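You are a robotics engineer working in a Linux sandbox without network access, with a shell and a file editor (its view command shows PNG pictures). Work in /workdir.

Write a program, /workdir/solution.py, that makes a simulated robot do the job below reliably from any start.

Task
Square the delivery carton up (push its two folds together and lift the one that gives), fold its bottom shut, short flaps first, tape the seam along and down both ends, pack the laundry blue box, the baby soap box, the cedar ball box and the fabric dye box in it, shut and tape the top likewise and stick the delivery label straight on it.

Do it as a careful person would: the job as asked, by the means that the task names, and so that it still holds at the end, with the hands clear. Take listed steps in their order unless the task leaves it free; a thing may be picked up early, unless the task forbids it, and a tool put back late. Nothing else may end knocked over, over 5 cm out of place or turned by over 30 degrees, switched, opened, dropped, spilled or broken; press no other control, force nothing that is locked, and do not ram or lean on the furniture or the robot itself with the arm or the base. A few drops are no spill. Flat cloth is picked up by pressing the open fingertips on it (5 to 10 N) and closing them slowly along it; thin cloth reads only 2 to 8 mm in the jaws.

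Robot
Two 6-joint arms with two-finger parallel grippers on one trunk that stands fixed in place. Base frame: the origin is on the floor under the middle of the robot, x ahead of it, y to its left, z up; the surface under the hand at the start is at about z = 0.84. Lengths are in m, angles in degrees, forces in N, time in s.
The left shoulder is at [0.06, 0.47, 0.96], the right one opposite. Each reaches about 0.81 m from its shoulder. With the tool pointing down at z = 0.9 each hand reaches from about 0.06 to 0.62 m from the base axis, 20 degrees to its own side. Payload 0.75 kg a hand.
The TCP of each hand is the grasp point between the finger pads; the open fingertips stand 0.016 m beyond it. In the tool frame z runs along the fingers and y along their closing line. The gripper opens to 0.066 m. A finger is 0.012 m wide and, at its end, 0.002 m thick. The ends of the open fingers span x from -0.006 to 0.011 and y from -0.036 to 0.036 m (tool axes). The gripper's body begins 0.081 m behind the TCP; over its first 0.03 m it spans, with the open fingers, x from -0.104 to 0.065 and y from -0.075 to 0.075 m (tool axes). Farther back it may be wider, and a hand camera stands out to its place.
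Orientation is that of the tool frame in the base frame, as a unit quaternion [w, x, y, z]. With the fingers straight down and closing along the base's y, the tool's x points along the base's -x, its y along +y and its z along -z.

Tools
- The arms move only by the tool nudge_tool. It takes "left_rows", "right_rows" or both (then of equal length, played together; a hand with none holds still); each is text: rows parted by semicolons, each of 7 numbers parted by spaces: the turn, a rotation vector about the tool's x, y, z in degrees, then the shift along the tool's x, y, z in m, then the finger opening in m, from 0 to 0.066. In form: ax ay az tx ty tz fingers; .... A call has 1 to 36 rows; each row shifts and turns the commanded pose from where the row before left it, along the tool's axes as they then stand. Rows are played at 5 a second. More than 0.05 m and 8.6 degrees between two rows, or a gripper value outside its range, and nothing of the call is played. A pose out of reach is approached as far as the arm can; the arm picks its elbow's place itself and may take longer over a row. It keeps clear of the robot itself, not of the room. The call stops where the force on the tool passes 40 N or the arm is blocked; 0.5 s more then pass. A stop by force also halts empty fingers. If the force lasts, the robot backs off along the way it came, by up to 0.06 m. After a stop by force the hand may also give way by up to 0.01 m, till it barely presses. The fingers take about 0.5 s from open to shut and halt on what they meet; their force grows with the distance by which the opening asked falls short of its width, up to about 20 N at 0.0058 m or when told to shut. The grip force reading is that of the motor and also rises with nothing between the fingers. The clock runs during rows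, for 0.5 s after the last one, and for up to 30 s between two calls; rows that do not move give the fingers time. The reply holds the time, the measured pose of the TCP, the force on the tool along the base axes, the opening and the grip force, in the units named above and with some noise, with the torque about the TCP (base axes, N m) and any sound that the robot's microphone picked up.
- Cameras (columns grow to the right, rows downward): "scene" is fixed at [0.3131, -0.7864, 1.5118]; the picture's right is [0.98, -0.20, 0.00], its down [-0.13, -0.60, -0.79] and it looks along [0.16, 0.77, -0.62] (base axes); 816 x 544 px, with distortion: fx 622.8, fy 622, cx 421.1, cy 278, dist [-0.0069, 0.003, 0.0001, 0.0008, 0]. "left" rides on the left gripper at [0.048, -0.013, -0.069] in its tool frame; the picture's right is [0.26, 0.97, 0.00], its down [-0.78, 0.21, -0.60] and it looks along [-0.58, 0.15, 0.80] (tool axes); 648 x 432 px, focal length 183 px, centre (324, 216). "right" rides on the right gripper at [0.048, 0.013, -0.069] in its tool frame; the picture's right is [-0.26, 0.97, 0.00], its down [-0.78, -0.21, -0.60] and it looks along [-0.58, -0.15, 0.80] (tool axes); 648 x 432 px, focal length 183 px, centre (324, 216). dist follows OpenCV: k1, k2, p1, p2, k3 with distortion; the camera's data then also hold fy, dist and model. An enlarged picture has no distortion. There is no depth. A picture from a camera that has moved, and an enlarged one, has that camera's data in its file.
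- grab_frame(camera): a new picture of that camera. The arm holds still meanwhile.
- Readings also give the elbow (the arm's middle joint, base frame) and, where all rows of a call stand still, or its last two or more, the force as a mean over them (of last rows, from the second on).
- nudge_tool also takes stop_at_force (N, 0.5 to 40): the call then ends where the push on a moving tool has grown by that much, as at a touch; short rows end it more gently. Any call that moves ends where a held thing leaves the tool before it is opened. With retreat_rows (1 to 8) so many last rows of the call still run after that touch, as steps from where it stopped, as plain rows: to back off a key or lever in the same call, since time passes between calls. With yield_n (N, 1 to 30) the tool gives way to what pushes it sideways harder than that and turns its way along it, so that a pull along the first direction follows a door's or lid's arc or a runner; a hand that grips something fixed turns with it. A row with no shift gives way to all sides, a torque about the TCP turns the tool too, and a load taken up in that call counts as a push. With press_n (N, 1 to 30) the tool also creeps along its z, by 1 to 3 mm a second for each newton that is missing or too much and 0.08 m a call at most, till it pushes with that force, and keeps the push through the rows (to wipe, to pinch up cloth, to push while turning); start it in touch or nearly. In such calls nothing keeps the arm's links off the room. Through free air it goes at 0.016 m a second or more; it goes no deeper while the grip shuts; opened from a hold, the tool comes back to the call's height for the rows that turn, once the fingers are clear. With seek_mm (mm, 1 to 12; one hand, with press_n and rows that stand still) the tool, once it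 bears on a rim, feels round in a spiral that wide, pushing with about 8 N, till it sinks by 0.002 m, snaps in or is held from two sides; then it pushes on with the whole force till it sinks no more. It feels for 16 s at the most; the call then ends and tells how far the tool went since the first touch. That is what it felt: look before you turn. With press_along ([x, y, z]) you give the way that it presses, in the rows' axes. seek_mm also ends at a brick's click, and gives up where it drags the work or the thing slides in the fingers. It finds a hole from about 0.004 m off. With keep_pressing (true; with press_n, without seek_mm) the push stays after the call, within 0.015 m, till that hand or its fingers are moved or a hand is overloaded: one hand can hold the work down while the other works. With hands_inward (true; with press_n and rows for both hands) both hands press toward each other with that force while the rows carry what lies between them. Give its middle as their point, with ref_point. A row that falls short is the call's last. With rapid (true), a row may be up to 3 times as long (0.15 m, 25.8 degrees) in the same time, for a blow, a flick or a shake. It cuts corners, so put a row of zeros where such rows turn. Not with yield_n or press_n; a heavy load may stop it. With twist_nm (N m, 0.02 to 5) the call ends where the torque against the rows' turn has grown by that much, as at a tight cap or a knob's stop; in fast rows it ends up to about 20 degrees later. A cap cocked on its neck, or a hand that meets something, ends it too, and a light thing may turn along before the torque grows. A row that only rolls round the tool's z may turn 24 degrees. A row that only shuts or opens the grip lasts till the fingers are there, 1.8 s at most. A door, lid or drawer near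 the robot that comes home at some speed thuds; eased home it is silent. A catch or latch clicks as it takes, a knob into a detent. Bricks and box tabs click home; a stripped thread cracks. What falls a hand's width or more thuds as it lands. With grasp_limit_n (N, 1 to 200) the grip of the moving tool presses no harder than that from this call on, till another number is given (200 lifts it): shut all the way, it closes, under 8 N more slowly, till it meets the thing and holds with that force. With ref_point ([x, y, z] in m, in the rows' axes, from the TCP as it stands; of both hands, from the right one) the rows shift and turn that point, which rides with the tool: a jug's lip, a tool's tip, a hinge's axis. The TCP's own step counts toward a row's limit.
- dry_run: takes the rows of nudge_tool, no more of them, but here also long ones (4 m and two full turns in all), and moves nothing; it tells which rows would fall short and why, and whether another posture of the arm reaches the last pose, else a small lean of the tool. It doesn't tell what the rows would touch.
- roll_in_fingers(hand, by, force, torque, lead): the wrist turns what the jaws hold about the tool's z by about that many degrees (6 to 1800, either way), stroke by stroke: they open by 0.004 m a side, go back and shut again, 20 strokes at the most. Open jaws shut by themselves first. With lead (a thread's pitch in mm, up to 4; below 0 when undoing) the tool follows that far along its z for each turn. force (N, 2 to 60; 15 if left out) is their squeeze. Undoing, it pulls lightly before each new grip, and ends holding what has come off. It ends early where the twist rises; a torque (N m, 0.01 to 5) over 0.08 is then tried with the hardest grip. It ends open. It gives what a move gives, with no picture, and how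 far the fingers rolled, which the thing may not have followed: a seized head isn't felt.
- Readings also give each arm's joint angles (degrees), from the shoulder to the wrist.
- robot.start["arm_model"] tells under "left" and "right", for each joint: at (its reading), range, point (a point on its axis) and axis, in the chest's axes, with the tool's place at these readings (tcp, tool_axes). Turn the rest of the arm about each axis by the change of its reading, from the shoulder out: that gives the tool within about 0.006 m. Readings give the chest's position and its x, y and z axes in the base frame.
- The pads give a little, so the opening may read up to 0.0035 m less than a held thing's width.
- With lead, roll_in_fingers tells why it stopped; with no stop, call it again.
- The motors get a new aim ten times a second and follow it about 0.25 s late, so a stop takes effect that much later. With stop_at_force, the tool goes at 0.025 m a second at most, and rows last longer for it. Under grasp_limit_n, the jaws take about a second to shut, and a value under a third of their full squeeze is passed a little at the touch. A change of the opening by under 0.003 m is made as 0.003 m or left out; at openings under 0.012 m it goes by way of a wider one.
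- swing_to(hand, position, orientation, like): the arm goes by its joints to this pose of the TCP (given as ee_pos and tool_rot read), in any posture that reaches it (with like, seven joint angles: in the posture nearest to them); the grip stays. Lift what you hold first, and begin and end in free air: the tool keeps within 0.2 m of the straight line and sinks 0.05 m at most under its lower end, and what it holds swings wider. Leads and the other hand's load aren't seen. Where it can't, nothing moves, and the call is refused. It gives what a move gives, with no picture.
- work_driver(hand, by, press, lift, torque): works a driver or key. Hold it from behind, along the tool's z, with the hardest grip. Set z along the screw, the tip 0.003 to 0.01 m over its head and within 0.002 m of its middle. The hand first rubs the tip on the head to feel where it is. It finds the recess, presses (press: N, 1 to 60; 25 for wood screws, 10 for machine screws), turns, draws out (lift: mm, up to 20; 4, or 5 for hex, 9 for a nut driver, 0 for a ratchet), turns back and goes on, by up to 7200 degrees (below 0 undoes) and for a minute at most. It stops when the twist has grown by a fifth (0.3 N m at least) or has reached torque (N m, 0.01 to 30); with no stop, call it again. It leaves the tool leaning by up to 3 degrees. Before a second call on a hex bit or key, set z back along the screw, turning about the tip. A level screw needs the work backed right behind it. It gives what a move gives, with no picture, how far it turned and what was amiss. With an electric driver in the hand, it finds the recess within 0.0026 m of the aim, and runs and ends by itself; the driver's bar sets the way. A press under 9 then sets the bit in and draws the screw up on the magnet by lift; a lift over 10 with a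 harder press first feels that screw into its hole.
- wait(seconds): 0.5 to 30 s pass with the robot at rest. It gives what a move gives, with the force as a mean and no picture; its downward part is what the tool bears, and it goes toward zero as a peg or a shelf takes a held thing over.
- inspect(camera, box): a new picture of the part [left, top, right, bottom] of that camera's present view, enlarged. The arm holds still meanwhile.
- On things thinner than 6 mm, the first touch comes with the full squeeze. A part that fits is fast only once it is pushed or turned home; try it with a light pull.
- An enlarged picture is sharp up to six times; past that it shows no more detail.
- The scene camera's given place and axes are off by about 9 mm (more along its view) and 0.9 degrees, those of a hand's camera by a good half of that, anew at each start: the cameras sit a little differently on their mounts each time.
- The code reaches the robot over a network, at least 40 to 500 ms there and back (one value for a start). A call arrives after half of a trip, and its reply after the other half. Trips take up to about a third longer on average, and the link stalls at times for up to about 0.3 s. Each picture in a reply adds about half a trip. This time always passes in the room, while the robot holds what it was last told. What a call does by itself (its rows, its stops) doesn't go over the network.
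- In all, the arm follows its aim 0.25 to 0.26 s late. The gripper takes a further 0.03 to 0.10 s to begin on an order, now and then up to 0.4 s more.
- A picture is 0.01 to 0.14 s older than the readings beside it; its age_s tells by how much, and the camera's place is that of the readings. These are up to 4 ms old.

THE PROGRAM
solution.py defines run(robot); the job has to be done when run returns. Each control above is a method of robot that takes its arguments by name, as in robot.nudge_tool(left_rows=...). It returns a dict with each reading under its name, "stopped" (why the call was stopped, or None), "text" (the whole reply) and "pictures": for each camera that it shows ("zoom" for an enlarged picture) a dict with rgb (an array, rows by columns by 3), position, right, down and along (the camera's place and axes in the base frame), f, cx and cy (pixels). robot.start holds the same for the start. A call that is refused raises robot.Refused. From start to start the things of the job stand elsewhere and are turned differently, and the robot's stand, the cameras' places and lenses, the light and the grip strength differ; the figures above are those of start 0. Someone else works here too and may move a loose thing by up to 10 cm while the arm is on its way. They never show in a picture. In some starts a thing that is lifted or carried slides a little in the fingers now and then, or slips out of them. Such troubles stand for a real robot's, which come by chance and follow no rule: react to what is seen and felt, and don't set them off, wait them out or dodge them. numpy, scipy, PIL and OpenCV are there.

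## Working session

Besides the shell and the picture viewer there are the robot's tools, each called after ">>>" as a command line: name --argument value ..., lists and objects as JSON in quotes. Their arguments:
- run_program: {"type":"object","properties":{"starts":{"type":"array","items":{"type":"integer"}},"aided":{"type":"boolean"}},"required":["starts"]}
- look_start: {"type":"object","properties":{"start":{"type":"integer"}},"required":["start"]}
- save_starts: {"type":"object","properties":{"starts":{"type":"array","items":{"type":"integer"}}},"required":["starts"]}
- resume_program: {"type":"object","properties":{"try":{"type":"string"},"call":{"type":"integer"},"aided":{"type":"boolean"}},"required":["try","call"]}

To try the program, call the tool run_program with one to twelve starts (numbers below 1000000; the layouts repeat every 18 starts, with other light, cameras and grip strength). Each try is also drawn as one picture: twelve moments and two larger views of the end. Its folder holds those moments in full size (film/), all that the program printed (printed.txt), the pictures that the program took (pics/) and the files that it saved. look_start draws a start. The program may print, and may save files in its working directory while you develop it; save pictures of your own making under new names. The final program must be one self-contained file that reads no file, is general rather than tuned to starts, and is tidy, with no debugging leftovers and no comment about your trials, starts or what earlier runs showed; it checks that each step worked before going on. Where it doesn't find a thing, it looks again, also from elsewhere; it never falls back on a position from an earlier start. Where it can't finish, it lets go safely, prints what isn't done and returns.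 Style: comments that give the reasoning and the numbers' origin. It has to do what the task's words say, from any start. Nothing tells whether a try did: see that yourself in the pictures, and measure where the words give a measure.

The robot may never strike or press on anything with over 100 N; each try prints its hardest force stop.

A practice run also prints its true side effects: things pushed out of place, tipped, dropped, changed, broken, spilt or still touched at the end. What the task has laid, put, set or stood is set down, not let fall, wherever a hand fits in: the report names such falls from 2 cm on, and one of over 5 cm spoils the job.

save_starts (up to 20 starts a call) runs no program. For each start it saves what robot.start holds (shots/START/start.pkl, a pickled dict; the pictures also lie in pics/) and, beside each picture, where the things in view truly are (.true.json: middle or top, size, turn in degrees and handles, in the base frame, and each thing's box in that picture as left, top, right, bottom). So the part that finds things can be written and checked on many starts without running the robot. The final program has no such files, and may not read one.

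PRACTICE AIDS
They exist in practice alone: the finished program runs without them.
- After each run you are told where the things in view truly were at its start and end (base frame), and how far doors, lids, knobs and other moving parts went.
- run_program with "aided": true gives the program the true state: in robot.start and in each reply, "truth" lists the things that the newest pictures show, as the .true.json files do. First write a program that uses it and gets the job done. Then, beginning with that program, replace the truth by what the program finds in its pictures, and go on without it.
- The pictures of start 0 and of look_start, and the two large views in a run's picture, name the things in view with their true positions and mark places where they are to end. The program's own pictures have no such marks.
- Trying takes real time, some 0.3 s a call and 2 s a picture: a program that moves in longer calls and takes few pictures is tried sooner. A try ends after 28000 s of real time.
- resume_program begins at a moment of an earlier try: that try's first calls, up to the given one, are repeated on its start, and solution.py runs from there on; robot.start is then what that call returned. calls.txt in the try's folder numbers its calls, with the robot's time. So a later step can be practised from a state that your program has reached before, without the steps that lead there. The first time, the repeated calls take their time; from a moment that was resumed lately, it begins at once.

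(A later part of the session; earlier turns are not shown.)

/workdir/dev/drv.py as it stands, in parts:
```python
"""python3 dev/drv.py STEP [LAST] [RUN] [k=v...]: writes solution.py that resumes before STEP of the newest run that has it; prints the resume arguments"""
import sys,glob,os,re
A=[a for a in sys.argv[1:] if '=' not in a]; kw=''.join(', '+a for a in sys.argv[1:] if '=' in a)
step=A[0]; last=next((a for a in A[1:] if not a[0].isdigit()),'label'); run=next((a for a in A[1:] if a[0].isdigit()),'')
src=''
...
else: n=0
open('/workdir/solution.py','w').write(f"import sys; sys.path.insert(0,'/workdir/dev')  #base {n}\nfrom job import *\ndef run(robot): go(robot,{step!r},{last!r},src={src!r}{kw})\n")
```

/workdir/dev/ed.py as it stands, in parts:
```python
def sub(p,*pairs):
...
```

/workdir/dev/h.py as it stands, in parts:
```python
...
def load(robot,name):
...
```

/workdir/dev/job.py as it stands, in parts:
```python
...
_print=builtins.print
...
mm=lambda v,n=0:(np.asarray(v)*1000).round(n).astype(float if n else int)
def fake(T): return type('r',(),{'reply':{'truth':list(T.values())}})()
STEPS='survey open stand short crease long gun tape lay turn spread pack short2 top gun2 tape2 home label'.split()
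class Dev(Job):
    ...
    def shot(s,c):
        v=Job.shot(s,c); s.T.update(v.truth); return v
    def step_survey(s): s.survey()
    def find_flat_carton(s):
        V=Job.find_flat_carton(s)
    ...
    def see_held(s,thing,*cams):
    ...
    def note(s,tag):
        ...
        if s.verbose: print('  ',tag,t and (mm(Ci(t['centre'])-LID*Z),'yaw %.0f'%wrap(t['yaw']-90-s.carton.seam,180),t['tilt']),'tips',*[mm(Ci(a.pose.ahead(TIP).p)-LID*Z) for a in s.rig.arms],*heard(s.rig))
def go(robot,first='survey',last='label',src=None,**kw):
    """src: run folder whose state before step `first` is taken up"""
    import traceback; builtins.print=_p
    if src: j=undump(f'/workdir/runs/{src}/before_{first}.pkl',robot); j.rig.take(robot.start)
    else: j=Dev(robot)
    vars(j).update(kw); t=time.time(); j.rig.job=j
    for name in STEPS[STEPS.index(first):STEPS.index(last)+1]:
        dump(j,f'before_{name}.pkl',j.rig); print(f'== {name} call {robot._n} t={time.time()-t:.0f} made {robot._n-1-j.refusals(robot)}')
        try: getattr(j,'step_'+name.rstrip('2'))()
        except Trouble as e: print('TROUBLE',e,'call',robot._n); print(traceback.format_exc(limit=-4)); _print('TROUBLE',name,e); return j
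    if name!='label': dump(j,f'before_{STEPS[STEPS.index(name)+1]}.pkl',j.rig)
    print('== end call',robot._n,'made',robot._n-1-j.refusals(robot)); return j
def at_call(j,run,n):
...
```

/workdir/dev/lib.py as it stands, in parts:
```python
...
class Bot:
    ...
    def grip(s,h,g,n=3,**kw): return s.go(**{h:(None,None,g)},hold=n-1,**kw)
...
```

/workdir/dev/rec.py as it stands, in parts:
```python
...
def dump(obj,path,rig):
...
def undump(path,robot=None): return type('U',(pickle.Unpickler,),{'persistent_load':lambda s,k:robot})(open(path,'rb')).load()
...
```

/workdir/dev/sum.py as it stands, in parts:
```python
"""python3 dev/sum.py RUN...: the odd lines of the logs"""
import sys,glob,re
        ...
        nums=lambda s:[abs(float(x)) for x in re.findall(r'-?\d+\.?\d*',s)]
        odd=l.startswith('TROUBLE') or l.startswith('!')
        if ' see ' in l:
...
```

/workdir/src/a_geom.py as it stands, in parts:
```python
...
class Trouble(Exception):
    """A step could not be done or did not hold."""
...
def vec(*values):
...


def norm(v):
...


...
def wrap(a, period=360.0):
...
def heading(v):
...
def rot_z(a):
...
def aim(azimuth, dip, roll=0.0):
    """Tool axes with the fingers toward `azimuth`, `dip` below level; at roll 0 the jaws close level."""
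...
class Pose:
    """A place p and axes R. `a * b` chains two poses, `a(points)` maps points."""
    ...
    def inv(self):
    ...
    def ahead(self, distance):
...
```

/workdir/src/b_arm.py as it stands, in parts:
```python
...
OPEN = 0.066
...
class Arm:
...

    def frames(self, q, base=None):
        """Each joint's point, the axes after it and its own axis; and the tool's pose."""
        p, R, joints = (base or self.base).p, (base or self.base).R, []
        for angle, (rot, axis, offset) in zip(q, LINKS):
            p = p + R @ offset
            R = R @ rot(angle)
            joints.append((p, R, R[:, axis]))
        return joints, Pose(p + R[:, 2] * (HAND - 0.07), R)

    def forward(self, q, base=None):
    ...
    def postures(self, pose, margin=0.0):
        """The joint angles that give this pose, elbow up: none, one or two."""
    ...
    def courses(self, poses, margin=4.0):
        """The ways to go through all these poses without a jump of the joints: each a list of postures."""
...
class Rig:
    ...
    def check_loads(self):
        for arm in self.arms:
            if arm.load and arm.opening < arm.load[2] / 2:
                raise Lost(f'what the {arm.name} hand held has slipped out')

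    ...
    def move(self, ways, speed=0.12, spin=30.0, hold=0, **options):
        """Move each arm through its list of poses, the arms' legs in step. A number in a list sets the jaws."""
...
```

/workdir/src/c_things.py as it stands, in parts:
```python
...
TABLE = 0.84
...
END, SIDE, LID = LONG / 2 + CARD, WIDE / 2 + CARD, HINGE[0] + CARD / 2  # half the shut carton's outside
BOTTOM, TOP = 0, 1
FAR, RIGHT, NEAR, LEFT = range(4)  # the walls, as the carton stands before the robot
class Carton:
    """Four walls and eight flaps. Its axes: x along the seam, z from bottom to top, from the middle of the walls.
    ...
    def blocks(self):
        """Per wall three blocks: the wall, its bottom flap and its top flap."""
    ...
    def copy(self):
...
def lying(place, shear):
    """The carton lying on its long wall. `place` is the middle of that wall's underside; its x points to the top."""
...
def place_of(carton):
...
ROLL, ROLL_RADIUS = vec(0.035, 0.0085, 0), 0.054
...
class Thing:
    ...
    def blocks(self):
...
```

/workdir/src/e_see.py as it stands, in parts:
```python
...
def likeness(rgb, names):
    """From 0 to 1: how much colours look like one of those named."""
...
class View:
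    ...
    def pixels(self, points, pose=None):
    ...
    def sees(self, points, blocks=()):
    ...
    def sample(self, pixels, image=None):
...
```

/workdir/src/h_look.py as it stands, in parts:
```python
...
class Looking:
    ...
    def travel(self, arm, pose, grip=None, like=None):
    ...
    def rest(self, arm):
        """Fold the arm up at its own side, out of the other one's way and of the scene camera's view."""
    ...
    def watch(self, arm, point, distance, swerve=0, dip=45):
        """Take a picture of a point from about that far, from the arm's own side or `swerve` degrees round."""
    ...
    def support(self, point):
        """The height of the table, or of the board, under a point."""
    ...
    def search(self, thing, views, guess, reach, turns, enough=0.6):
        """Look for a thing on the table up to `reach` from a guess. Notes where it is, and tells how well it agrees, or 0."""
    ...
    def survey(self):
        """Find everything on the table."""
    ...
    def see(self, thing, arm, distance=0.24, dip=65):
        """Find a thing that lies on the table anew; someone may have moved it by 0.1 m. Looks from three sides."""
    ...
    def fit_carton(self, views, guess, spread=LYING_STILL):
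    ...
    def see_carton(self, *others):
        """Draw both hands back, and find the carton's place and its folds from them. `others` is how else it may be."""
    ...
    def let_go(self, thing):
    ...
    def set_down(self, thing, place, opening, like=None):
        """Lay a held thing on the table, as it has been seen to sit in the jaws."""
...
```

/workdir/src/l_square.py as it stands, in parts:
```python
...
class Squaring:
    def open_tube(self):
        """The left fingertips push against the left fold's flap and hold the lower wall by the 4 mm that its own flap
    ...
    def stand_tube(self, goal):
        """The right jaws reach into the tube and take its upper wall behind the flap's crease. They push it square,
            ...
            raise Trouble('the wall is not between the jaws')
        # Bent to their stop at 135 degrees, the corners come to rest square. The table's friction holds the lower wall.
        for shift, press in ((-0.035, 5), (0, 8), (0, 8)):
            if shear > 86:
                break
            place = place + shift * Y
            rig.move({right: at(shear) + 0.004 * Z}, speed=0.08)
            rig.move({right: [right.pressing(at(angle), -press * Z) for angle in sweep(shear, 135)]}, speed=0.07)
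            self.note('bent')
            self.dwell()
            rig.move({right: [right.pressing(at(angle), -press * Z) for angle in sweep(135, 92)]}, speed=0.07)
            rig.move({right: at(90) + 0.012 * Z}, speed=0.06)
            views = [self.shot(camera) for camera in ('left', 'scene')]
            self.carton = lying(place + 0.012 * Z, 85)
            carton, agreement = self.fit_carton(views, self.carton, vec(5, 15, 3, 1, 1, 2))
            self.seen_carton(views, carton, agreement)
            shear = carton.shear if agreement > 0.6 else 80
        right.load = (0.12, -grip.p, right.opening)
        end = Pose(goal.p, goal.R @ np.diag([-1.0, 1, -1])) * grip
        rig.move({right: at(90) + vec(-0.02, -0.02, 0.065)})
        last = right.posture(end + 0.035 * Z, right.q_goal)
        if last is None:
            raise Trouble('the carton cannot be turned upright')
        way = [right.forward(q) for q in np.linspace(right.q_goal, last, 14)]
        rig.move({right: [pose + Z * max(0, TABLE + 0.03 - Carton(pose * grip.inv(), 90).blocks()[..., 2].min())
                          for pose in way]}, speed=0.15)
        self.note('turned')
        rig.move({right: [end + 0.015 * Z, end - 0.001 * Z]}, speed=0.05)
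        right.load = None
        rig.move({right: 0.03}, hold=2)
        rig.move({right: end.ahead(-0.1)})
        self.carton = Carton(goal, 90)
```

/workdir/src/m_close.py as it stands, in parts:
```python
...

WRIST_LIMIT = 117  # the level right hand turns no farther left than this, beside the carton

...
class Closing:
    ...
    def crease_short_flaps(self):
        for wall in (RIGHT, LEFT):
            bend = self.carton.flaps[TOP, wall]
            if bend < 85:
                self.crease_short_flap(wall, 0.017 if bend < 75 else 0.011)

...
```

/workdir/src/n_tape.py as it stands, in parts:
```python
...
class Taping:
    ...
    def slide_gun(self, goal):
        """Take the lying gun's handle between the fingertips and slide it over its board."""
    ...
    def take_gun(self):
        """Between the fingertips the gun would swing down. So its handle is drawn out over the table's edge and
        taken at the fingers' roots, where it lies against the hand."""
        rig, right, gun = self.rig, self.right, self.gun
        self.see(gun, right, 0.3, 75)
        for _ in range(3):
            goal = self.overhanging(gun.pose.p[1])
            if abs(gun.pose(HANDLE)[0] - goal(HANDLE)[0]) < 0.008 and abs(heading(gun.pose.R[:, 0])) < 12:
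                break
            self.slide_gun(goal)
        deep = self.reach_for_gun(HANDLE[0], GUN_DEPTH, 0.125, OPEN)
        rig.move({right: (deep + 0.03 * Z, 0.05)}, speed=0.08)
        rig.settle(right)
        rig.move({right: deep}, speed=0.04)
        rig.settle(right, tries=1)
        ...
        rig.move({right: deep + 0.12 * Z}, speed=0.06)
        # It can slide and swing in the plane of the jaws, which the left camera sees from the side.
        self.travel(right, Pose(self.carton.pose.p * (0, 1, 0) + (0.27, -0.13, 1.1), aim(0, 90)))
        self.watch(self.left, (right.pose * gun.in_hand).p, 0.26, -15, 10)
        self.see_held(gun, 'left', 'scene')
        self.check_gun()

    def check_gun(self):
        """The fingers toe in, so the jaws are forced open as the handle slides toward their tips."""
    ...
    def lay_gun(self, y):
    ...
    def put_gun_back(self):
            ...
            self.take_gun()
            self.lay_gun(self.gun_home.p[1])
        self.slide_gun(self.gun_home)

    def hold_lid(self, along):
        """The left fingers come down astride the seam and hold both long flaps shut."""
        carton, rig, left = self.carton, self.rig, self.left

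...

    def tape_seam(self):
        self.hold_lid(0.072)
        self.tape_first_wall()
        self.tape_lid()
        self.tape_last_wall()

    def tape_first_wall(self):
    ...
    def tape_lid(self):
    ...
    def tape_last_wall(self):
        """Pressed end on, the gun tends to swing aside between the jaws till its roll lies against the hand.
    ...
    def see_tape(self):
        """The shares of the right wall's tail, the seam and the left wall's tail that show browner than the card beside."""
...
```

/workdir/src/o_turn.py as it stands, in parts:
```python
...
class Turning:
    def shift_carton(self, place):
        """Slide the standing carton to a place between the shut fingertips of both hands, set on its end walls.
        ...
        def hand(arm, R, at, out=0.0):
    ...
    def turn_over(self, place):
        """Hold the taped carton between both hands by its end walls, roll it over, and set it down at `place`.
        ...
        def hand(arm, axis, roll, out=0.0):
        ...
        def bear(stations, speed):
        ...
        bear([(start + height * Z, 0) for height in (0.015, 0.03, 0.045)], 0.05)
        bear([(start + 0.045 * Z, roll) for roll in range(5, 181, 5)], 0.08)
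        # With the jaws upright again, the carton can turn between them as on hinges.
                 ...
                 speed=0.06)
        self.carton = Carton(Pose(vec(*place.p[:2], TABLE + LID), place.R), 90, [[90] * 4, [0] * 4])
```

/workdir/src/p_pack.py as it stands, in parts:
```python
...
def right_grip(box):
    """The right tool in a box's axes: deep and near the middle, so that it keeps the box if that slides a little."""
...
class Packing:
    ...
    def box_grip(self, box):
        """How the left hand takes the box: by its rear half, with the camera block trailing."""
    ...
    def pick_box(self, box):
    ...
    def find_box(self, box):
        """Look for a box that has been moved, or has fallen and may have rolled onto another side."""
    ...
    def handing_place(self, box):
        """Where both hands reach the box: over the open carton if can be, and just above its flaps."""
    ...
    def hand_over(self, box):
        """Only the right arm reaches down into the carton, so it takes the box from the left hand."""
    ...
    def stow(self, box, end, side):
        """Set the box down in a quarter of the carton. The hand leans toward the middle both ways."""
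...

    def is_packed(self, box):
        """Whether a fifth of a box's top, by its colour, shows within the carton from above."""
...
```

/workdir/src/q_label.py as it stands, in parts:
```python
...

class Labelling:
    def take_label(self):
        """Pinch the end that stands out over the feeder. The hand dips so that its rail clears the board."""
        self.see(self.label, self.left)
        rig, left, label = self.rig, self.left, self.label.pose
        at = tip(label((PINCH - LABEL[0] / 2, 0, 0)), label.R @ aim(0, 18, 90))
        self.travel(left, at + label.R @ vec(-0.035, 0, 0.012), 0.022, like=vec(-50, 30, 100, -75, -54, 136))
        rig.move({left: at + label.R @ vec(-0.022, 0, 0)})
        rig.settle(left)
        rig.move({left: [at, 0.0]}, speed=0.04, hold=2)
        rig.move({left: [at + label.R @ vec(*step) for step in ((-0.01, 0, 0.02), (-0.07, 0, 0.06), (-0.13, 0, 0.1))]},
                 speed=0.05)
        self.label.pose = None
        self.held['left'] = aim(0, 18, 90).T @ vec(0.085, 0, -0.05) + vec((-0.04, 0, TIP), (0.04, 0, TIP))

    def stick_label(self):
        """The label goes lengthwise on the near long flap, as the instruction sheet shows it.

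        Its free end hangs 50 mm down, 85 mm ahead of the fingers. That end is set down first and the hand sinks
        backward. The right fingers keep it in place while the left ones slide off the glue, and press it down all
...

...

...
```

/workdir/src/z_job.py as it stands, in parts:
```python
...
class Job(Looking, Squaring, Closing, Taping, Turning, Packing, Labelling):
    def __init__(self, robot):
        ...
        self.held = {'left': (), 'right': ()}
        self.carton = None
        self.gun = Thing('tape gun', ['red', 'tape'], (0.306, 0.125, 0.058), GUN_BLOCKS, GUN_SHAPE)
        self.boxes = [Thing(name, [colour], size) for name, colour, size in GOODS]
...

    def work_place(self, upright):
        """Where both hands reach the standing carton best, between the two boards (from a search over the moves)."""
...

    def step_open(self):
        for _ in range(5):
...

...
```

```bash
cd /workdir; python3 - <<'E'
import sys; sys.path.insert(0,'/workdir/dev')
from ed import sub
s=open('src/z_job.py').read()
a=s.index('    def step_open')
s=s[:a]+'''    def steps(self):
        """Per step: what it is, how it is done, how to tell that it is done, and whether the carton stands upright
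        for it (None as long as it is too limp to be slid back to its place)."""
        def bent(least, *walls):
            return lambda: self.carton.flaps[TOP, list(walls)].min() > least

        def packing(box, end, side):
            return f'pack the {box.name}', lambda: self.pack(box, end, side), lambda: not box.pose, True

        return [
            ('square the carton up', self.square_up, lambda: not self.carton.lies, None),
            ('fold the short bottom flaps', self.fold_short_flaps, bent(55, LEFT, RIGHT), None),
            ('crease the short bottom flaps', self.crease_short_flaps, bent(CREASED, LEFT, RIGHT), None),
            ('fold the long bottom flaps', self.fold_long_flaps, bent(45, FAR, NEAR), False),
            ('tape the bottom', lambda: self.tape(self.boards[0].pose.p[1] - 0.16), self.is_taped, False),
            ('turn the carton over', lambda: self.turn_over(self.work_place(True)), lambda: self.carton.flaps[BOTTOM].min() > 45, False),
            ('spread the long top flaps', self.spread_long_flaps, lambda: self.carton.flaps[TOP, [FAR, NEAR]].max() < -28, True),
            *map(packing, self.boxes, (1, -1, 1, -1), (-1, -1, 1, 1)),
            ('fold the short top flaps', self.fold_short_flaps, bent(55, LEFT, RIGHT), True),
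            ('fold the long top flaps', self.fold_long_flaps_over_goods, bent(42, FAR, NEAR), True),
            ('tape the top', lambda: self.tape(self.gun_home.p[1]), self.is_taped, True),
            ('put the tape gun back', self.put_gun_back, self.is_gun_back, None),
            ('stick the label on', self.put_label, self.is_labelled, True),
        ]

    def square_up(self):
        if self.carton.shear < 60:
            self.open_tube()
        else:
            self.stand_tube(self.work_place(False))

    def achieve(self, goal, act, reached, upright):
        for _ in range(6):
            if upright is not None and not any(arm.load for arm in self.rig.arms):
                place = self.work_place(upright)
                off = place.inv() * self.carton.pose
                if norm(off.p[:2]) > 0.015 or abs(heading(off.R[:, 0])) > 5:
                    self.attempt('slide the carton back', lambda: self.shift_carton(place))
            self.attempt(goal, act)
            if reached():
                return
            print(f'! {goal}: not yet')
        raise Trouble(f'six tries to {goal} failed')

    def attempt(self, goal, act):
        """Do something once, get clear if it goes wrong, and see what has become of the carton."""
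        before = self.carton.copy()
        try:
            act()
        except (Trouble, self.robot.Refused) as trouble:
            print(f'! {goal}: {trouble}')
            self.troubled()
            self.recover()
        self.see_carton(before, *[lying(place_of(before), 2)] * bool(before.lies))

    def recover(self):
        """Draw the hands back, look for what has slipped out of them, and lay the gun down for a fresh grip."""
        for _ in range(3):
            try:
                fallen = [thing for thing in (self.gun, *self.boxes) if thing.holder and thing.holder.has_lost_load()]
                for thing in fallen:
                    self.let_go(thing)
                for arm in (self.right, self.left):
                    self.draw_back(arm)
                for thing in fallen:
                    self.find_gun() if thing is self.gun else self.account_for(thing)
                if self.gun.holder:
                    self.show_gun()
                    self.lay_gun(self.gun.pose.p[1])
                return
            except (Trouble, self.robot.Refused) as trouble:
                print(f'! get clear: {trouble}')
                self.troubled()
        raise Trouble('the hands cannot get clear')

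    def draw_back(self, arm):
        if not len(self.held[arm.name]):
            arm.load = None
            self.rig.move({arm: (arm.pose, max(arm.grip, 0.03))})
        up = 0.13 if self.gun.holder is arm else 0.06  # far enough for the tape to tear off
        for back in (0.05, 0.02, 0):
            way = [arm.pose.ahead(-back / 2) + 0.01 * Z, arm.pose.ahead(-back) + up * Z]
            if arm.courses([arm.pose] + way, 1.0):
                return self.rig.move({arm: way}, speed=0.08)

    def clear_away(self):
        """Put down what the hands still hold, and fold both arms up."""
        for box in self.boxes:
            if box.holder is self.left:
                self.set_down(box, box.pose, OPEN)
            elif box.holder:
                self.stow(box, 0, 1)
        if self.gun_home and not self.is_gun_back():
            self.put_gun_back()
        for arm in self.rig.arms:
            self.rest(arm)

    def troubled(self):
        pass


def run(robot):
    job = Job(robot)
    steps = job.steps()
    try:
        job.survey()
        while steps:
            job.achieve(*steps[0])
            del steps[0]
    except (Trouble, robot.Refused) as trouble:
        print(f'Stopped, because {trouble}. Not done: {", ".join(step[0] for step in steps)}.')
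    try:
        job.clear_away()
    except (Trouble, robot.Refused) as trouble:
        print(f'Not all is cleared away, because {trouble}.')
'''
s=s.replace("        self.carton = None\n","        self.carton = self.gun_home = None\n        self.strips = 0  # how often the present seam has been taped\n")
open('src/z_job.py','w').write(s)

sub('src/b_arm.py',('''            if arm.load and arm.opening < arm.load[2] / 2:
''','''            if arm.has_lost_load():
'''),('''    def frames(self, q, base=None):''','''    def has_lost_load(self):
        return bool(self.load) and self.opening < self.load[2] / 2

    def frames(self, q, base=None):'''))
sub('src/m_close.py',("            if bend < 85:","            if bend <= CREASED:"),
("WRIST_LIMIT = 117","CREASED = 84  # short flaps that rest any higher jam the long ones\nWRIST_LIMIT = 117"))
sub('src/l_square.py',('''            self.carton = lying(place + 0.012 * Z, 85)
            carton, agreement = self.fit_carton(views, self.carton, vec(5, 15, 3, 1, 1, 2))
''','''            carton, agreement = self.fit_carton(views, lying(place + 0.012 * Z, 85), vec(5, 15, 3, 1, 1, 2))
'''),("            self.note('bent')\n",""),("        self.note('turned')\n",""),
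('''        rig.move({right: end.ahead(-0.1)})
        self.carton = Carton(goal, 90)
''','''        rig.move({right: end.ahead(-0.1)})
'''),
('''        way = [right.forward(q) for q in np.linspace(right.q_goal, last, 14)]
''','''        way = [right.forward(q) for q in np.linspace(right.q_goal, last, 14)]
        self.carton = Carton(goal, 90)
'''))
sub('src/o_turn.py',('''        self.carton = Carton(Pose(vec(*place.p[:2], TABLE + LID), place.R), 90, [[90] * 4, [0] * 4])
''',''),('''        bear([(start + 0.045 * Z, roll) for''','''        self.carton = Carton(Pose(vec(*place.p[:2], TABLE + LID), place.R), 90, [[90] * 4, [0] * 4])
        bear([(start + 0.045 * Z, roll) for'''))
sub('src/n_tape.py',('''        # It can slide and swing in the plane of the jaws, which the left camera sees from the side.
        self.travel(right, Pose(self.carton.pose.p * (0, 1, 0) + (0.27, -0.13, 1.1), aim(0, 90)))
        self.watch(self.left, (right.pose * gun.in_hand).p, 0.26, -15, 10)
        self.see_held(gun, 'left', 'scene')
        self.check_gun()
''','''        self.show_gun()
        self.check_gun()

    def show_gun(self):
        """The gun can slide and swing in the plane of the jaws, which the left camera sees from the side."""
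        self.travel(self.right, Pose(self.carton.pose.p * (0, 1, 0) + (0.27, -0.13, 1.1), aim(0, 90)))
        self.watch(self.left, (self.right.pose * self.gun.in_hand).p, 0.26, -15, 10)
        self.see_held(self.gun, 'left', 'scene')

    def find_gun(self):
        """Look for the gun under the place where it left the hand."""
        gun = self.gun
        gun.pose = Pose(vec(*gun.pose.p[:2], self.support(gun.pose(ROLL)) + gun.size[2] / 2), rot_z(heading(gun.pose.R[:, 0])))
        self.see(gun, self.right, 0.3, 75)
'''),
('''        self.slide_gun(self.gun_home)
''','''        self.slide_gun(self.gun_home)

    def is_gun_back(self):
        return np.abs(self.gun.blocks() - self.gun_home(self.gun.parts)).max() < 0.025
'''),
('''    def tape_seam(self):
        self.hold_lid(0.072)
        self.tape_first_wall()
        self.tape_lid()
        self.tape_last_wall()
''','''    def tape(self, aside):
        """One strip up the right wall, along the seam and down the left wall; then the gun is laid down at y = aside."""
        self.take_gun()
        self.hold_lid(0.072)
        self.tape_first_wall()
        self.tape_lid()
        self.tape_last_wall()
        self.strips += 1
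        self.lay_gun(aside)

    def is_taped(self):
        if self.carton.flaps[TOP, [FAR, NEAR]].min() < 84:
            return False
        if min(self.see_tape()) < 0.9:
            if self.strips < 1:
                return False
            print('! Even after three strips, the tape does not show everywhere.')
        self.strips = 0
        return True
'''))
sub('src/p_pack.py',('''    def is_packed(self, box):''','''    def pack(self, box, end, side):
        if not box.holder:
            self.pick_box(box)
        if box.holder is self.left:
            self.hand_over(box)
        self.stow(box, end, side)
        self.account_for(box)

    def account_for(self, box):
        """After a box has left the hands: it is in the carton, and needs no place any more, or else on the table."""
        for arm in self.rig.arms:
            self.rig.move({arm: OPEN}, grasp_limit_n=200)
        if self.is_packed(box):
            box.pose = None
        else:
            self.find_box(box)

    def is_packed(self, box):'''))
s=open('src/q_label.py').read()
import re
s=re.sub(r" +self\.tl\(.*\n","",s)
s=s.replace('''        self.label.pose = None
''','''        view, place = self.shot('scene'), label([(x, y, 0) for x in (-0.02, 0, 0.02, 0.04) for y in (-0.03, 0, 0.03)])
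        if likeness(view.sample(view.pixels(place)), ['white'])[view.sees(place)].sum() > 6:
            raise Trouble('the label has stayed on its feeder')
        self.label.pose = None
''')
s=s.replace('''class Labelling:
''','''class Labelling:
    def put_label(self):
        if not len(self.held['left']):
            self.take_label()
        self.stick_label()

    def is_labelled(self):
        if self.label.pose or len(self.held['left']):
            return False
        views = [self.shot(camera) for camera in ('left', 'right', 'scene')]
        if not self.search(self.label, views, self.carton.pose * Pose((0, 0.036, LID + 0.001)), 0.03, range(-20, 21, 5), 0.5):
            raise Trouble('the label does not show on the carton')
        skew = wrap(heading(self.label.pose.R[:, 0]) - self.carton.seam, 180)
        print('label skew', skew)
        if abs(skew) > 8:
            raise Trouble(f'the label sticks {abs(skew):.0f} degrees askew')
        return True

''')
open('src/q_label.py','w').write(s)

s=open('dev/job.py').read()
s=s.replace("STEPS='survey open stand short crease long gun tape lay turn spread pack short2 top gun2 tape2 home label'.split()","STEPS='survey square short crease long tape turn spread pack1 pack2 pack3 pack4 short2 top tape2 home label end'.split()")
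s=s.replace("        try: getattr(j,'step_'+name.rstrip('2'))()\n        except Trouble as e: print('TROUBLE',e,'call',robot._n); print(traceback.format_exc(limit=-4)); _print('TROUBLE',name,e); return j",
"""        try: j.survey() if name=='survey' else j.clear_away() if name=='end' else j.achieve(*j.steps()[STEPS.index(name)-1])
        except Trouble as e: print('TROUBLE',e,'call',robot._n); j.troubled(); _print('TROUBLE',name,e); return j""")
s=s.replace("if name!='label': dump","if name!='end': dump").replace("last='label'","last='end'").replace("print('== end call'","print('== finished call'")
s=s.replace("    def step_survey(s): s.survey()\n","""    def troubled(s):
        import traceback; print('  at call',s.robot._n,' < '.join(f'{f.name}:{f.lineno}' for f in traceback.extract_tb(sys.exc_info()[2])[::-1]))
        dump(s,'trouble_%03d.pkl'%s.robot._n,s.rig); s.troubles=getattr(s,'troubles',0)+1
        if s.troubles>s.patience: raise SystemError('enough')
    patience=6
""")
open('dev/job.py','w').write(s)
sub('dev/drv.py',("'label'); run","'end'); run"),("== end call","== finished call"))
sub('dev/sum.py',("or l.startswith('!')","or l.startswith('!') or l.startswith(' at call') or l.startswith('label skew')"))
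E
grep -n "def touch" -A8 src/c_things.py | head -3; python3 dev/drv.py survey; python3 -c "
import sys; sys.path.insert(0,'/workdir/dev')
from job import *
for r in '0 2 3 5 14'.split():
    j=undump(f'/workdir/runs/103_start{r}/before_pack.pkl')
    for box in j.boxes:
        pose,like=j.box_grip(box); box.in_hand=pose.inv()*box.pose
        p=j.handing_place(box); print(r,mm(j.carton.pose.inv()(p.p)),round(heading(p.R[:,0])),round(p.R[2,0],2),[q.round() for q in j.right.postures(p*right_grip(box))][:1],end='; ')
        break
    print()
j=undump('/workdir/runs/103_start4/before_turn.pkl'); print(j.work_place(False).p,j.carton.pose.p)
"
```

```text
55:    def touch(self, wall, angle, along, radius, R, opening, face=1):
56-        """The tool's pose with the fingers just touching an upper flap, on its outer (1) or inner (-1) face."""
57-        flap = self.flap(wall, angle)
0 [100   0 159] -80 -0.21 [array([ 51.,   3.,  93.,  28.,  63., -57.])]; 
2 [140   0 159] -81 -0.21 [array([ 51.,   8.,  87.,  28.,  64., -56.])]; 
3 [ 70   0 159] -80 -0.21 [array([ 49.,   5.,  90.,  29.,  65., -59.])]; 
5 [ 70   0 159] -79 -0.21 [array([ 47.,   2.,  93.,  30.,  66., -62.])]; 
14 [140   0 159] -82 -0.21 [array([ 48.,   1.,  96.,  29.,  63., -58.])]; 
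[ 0.432 -0.169  0.966] [ 0.449 -0.177  0.966]
```

```bash
cd /workdir; ls; ls src dev; wc -l src/*.py; cat solution.py
```

```text
dev
pics
runs
shots
solution.py
src
start0
dev:
__pycache__
aid.py
cal1.py
cal2.py
cal3.py
cal4.py
cal5.py
cal6.py
cal7.py
drv.py
dry.py
ed.py
exp_lip.py
fast.py
h.py
job.py
kin.py
lib.py
mont.py
obs.pkl
p.sh
rec.py
rect.py
search1.py
search2.py
search3.py
show.py
state
sum.py
sysid.py
t1.py
tapes.py
tr.py
two.py
tx.py
vis.py

src:
__pycache__
a_geom.py
b_arm.py
c_things.py
d_ways.py
e_see.py
f_calibrate.py
h_look.py
l_square.py
m_close.py
n_tape.py
o_turn.py
p_pack.py
q_label.py
z_job.py
   176 src/a_geom.py
   351 src/b_arm.py
   111 src/c_things.py
    77 src/d_ways.py
   209 src/e_see.py
    87 src/f_calibrate.py
   259 src/h_look.py
   105 src/l_square.py
   147 src/m_close.py
   291 src/n_tape.py
    80 src/o_turn.py
   188 src/p_pack.py
    75 src/q_label.py
   144 src/z_job.py
  2300 total
import sys; sys.path.insert(0,'/workdir/dev')  #base 0
from job import *
def run(robot): go(robot,'survey','end',src='')
```

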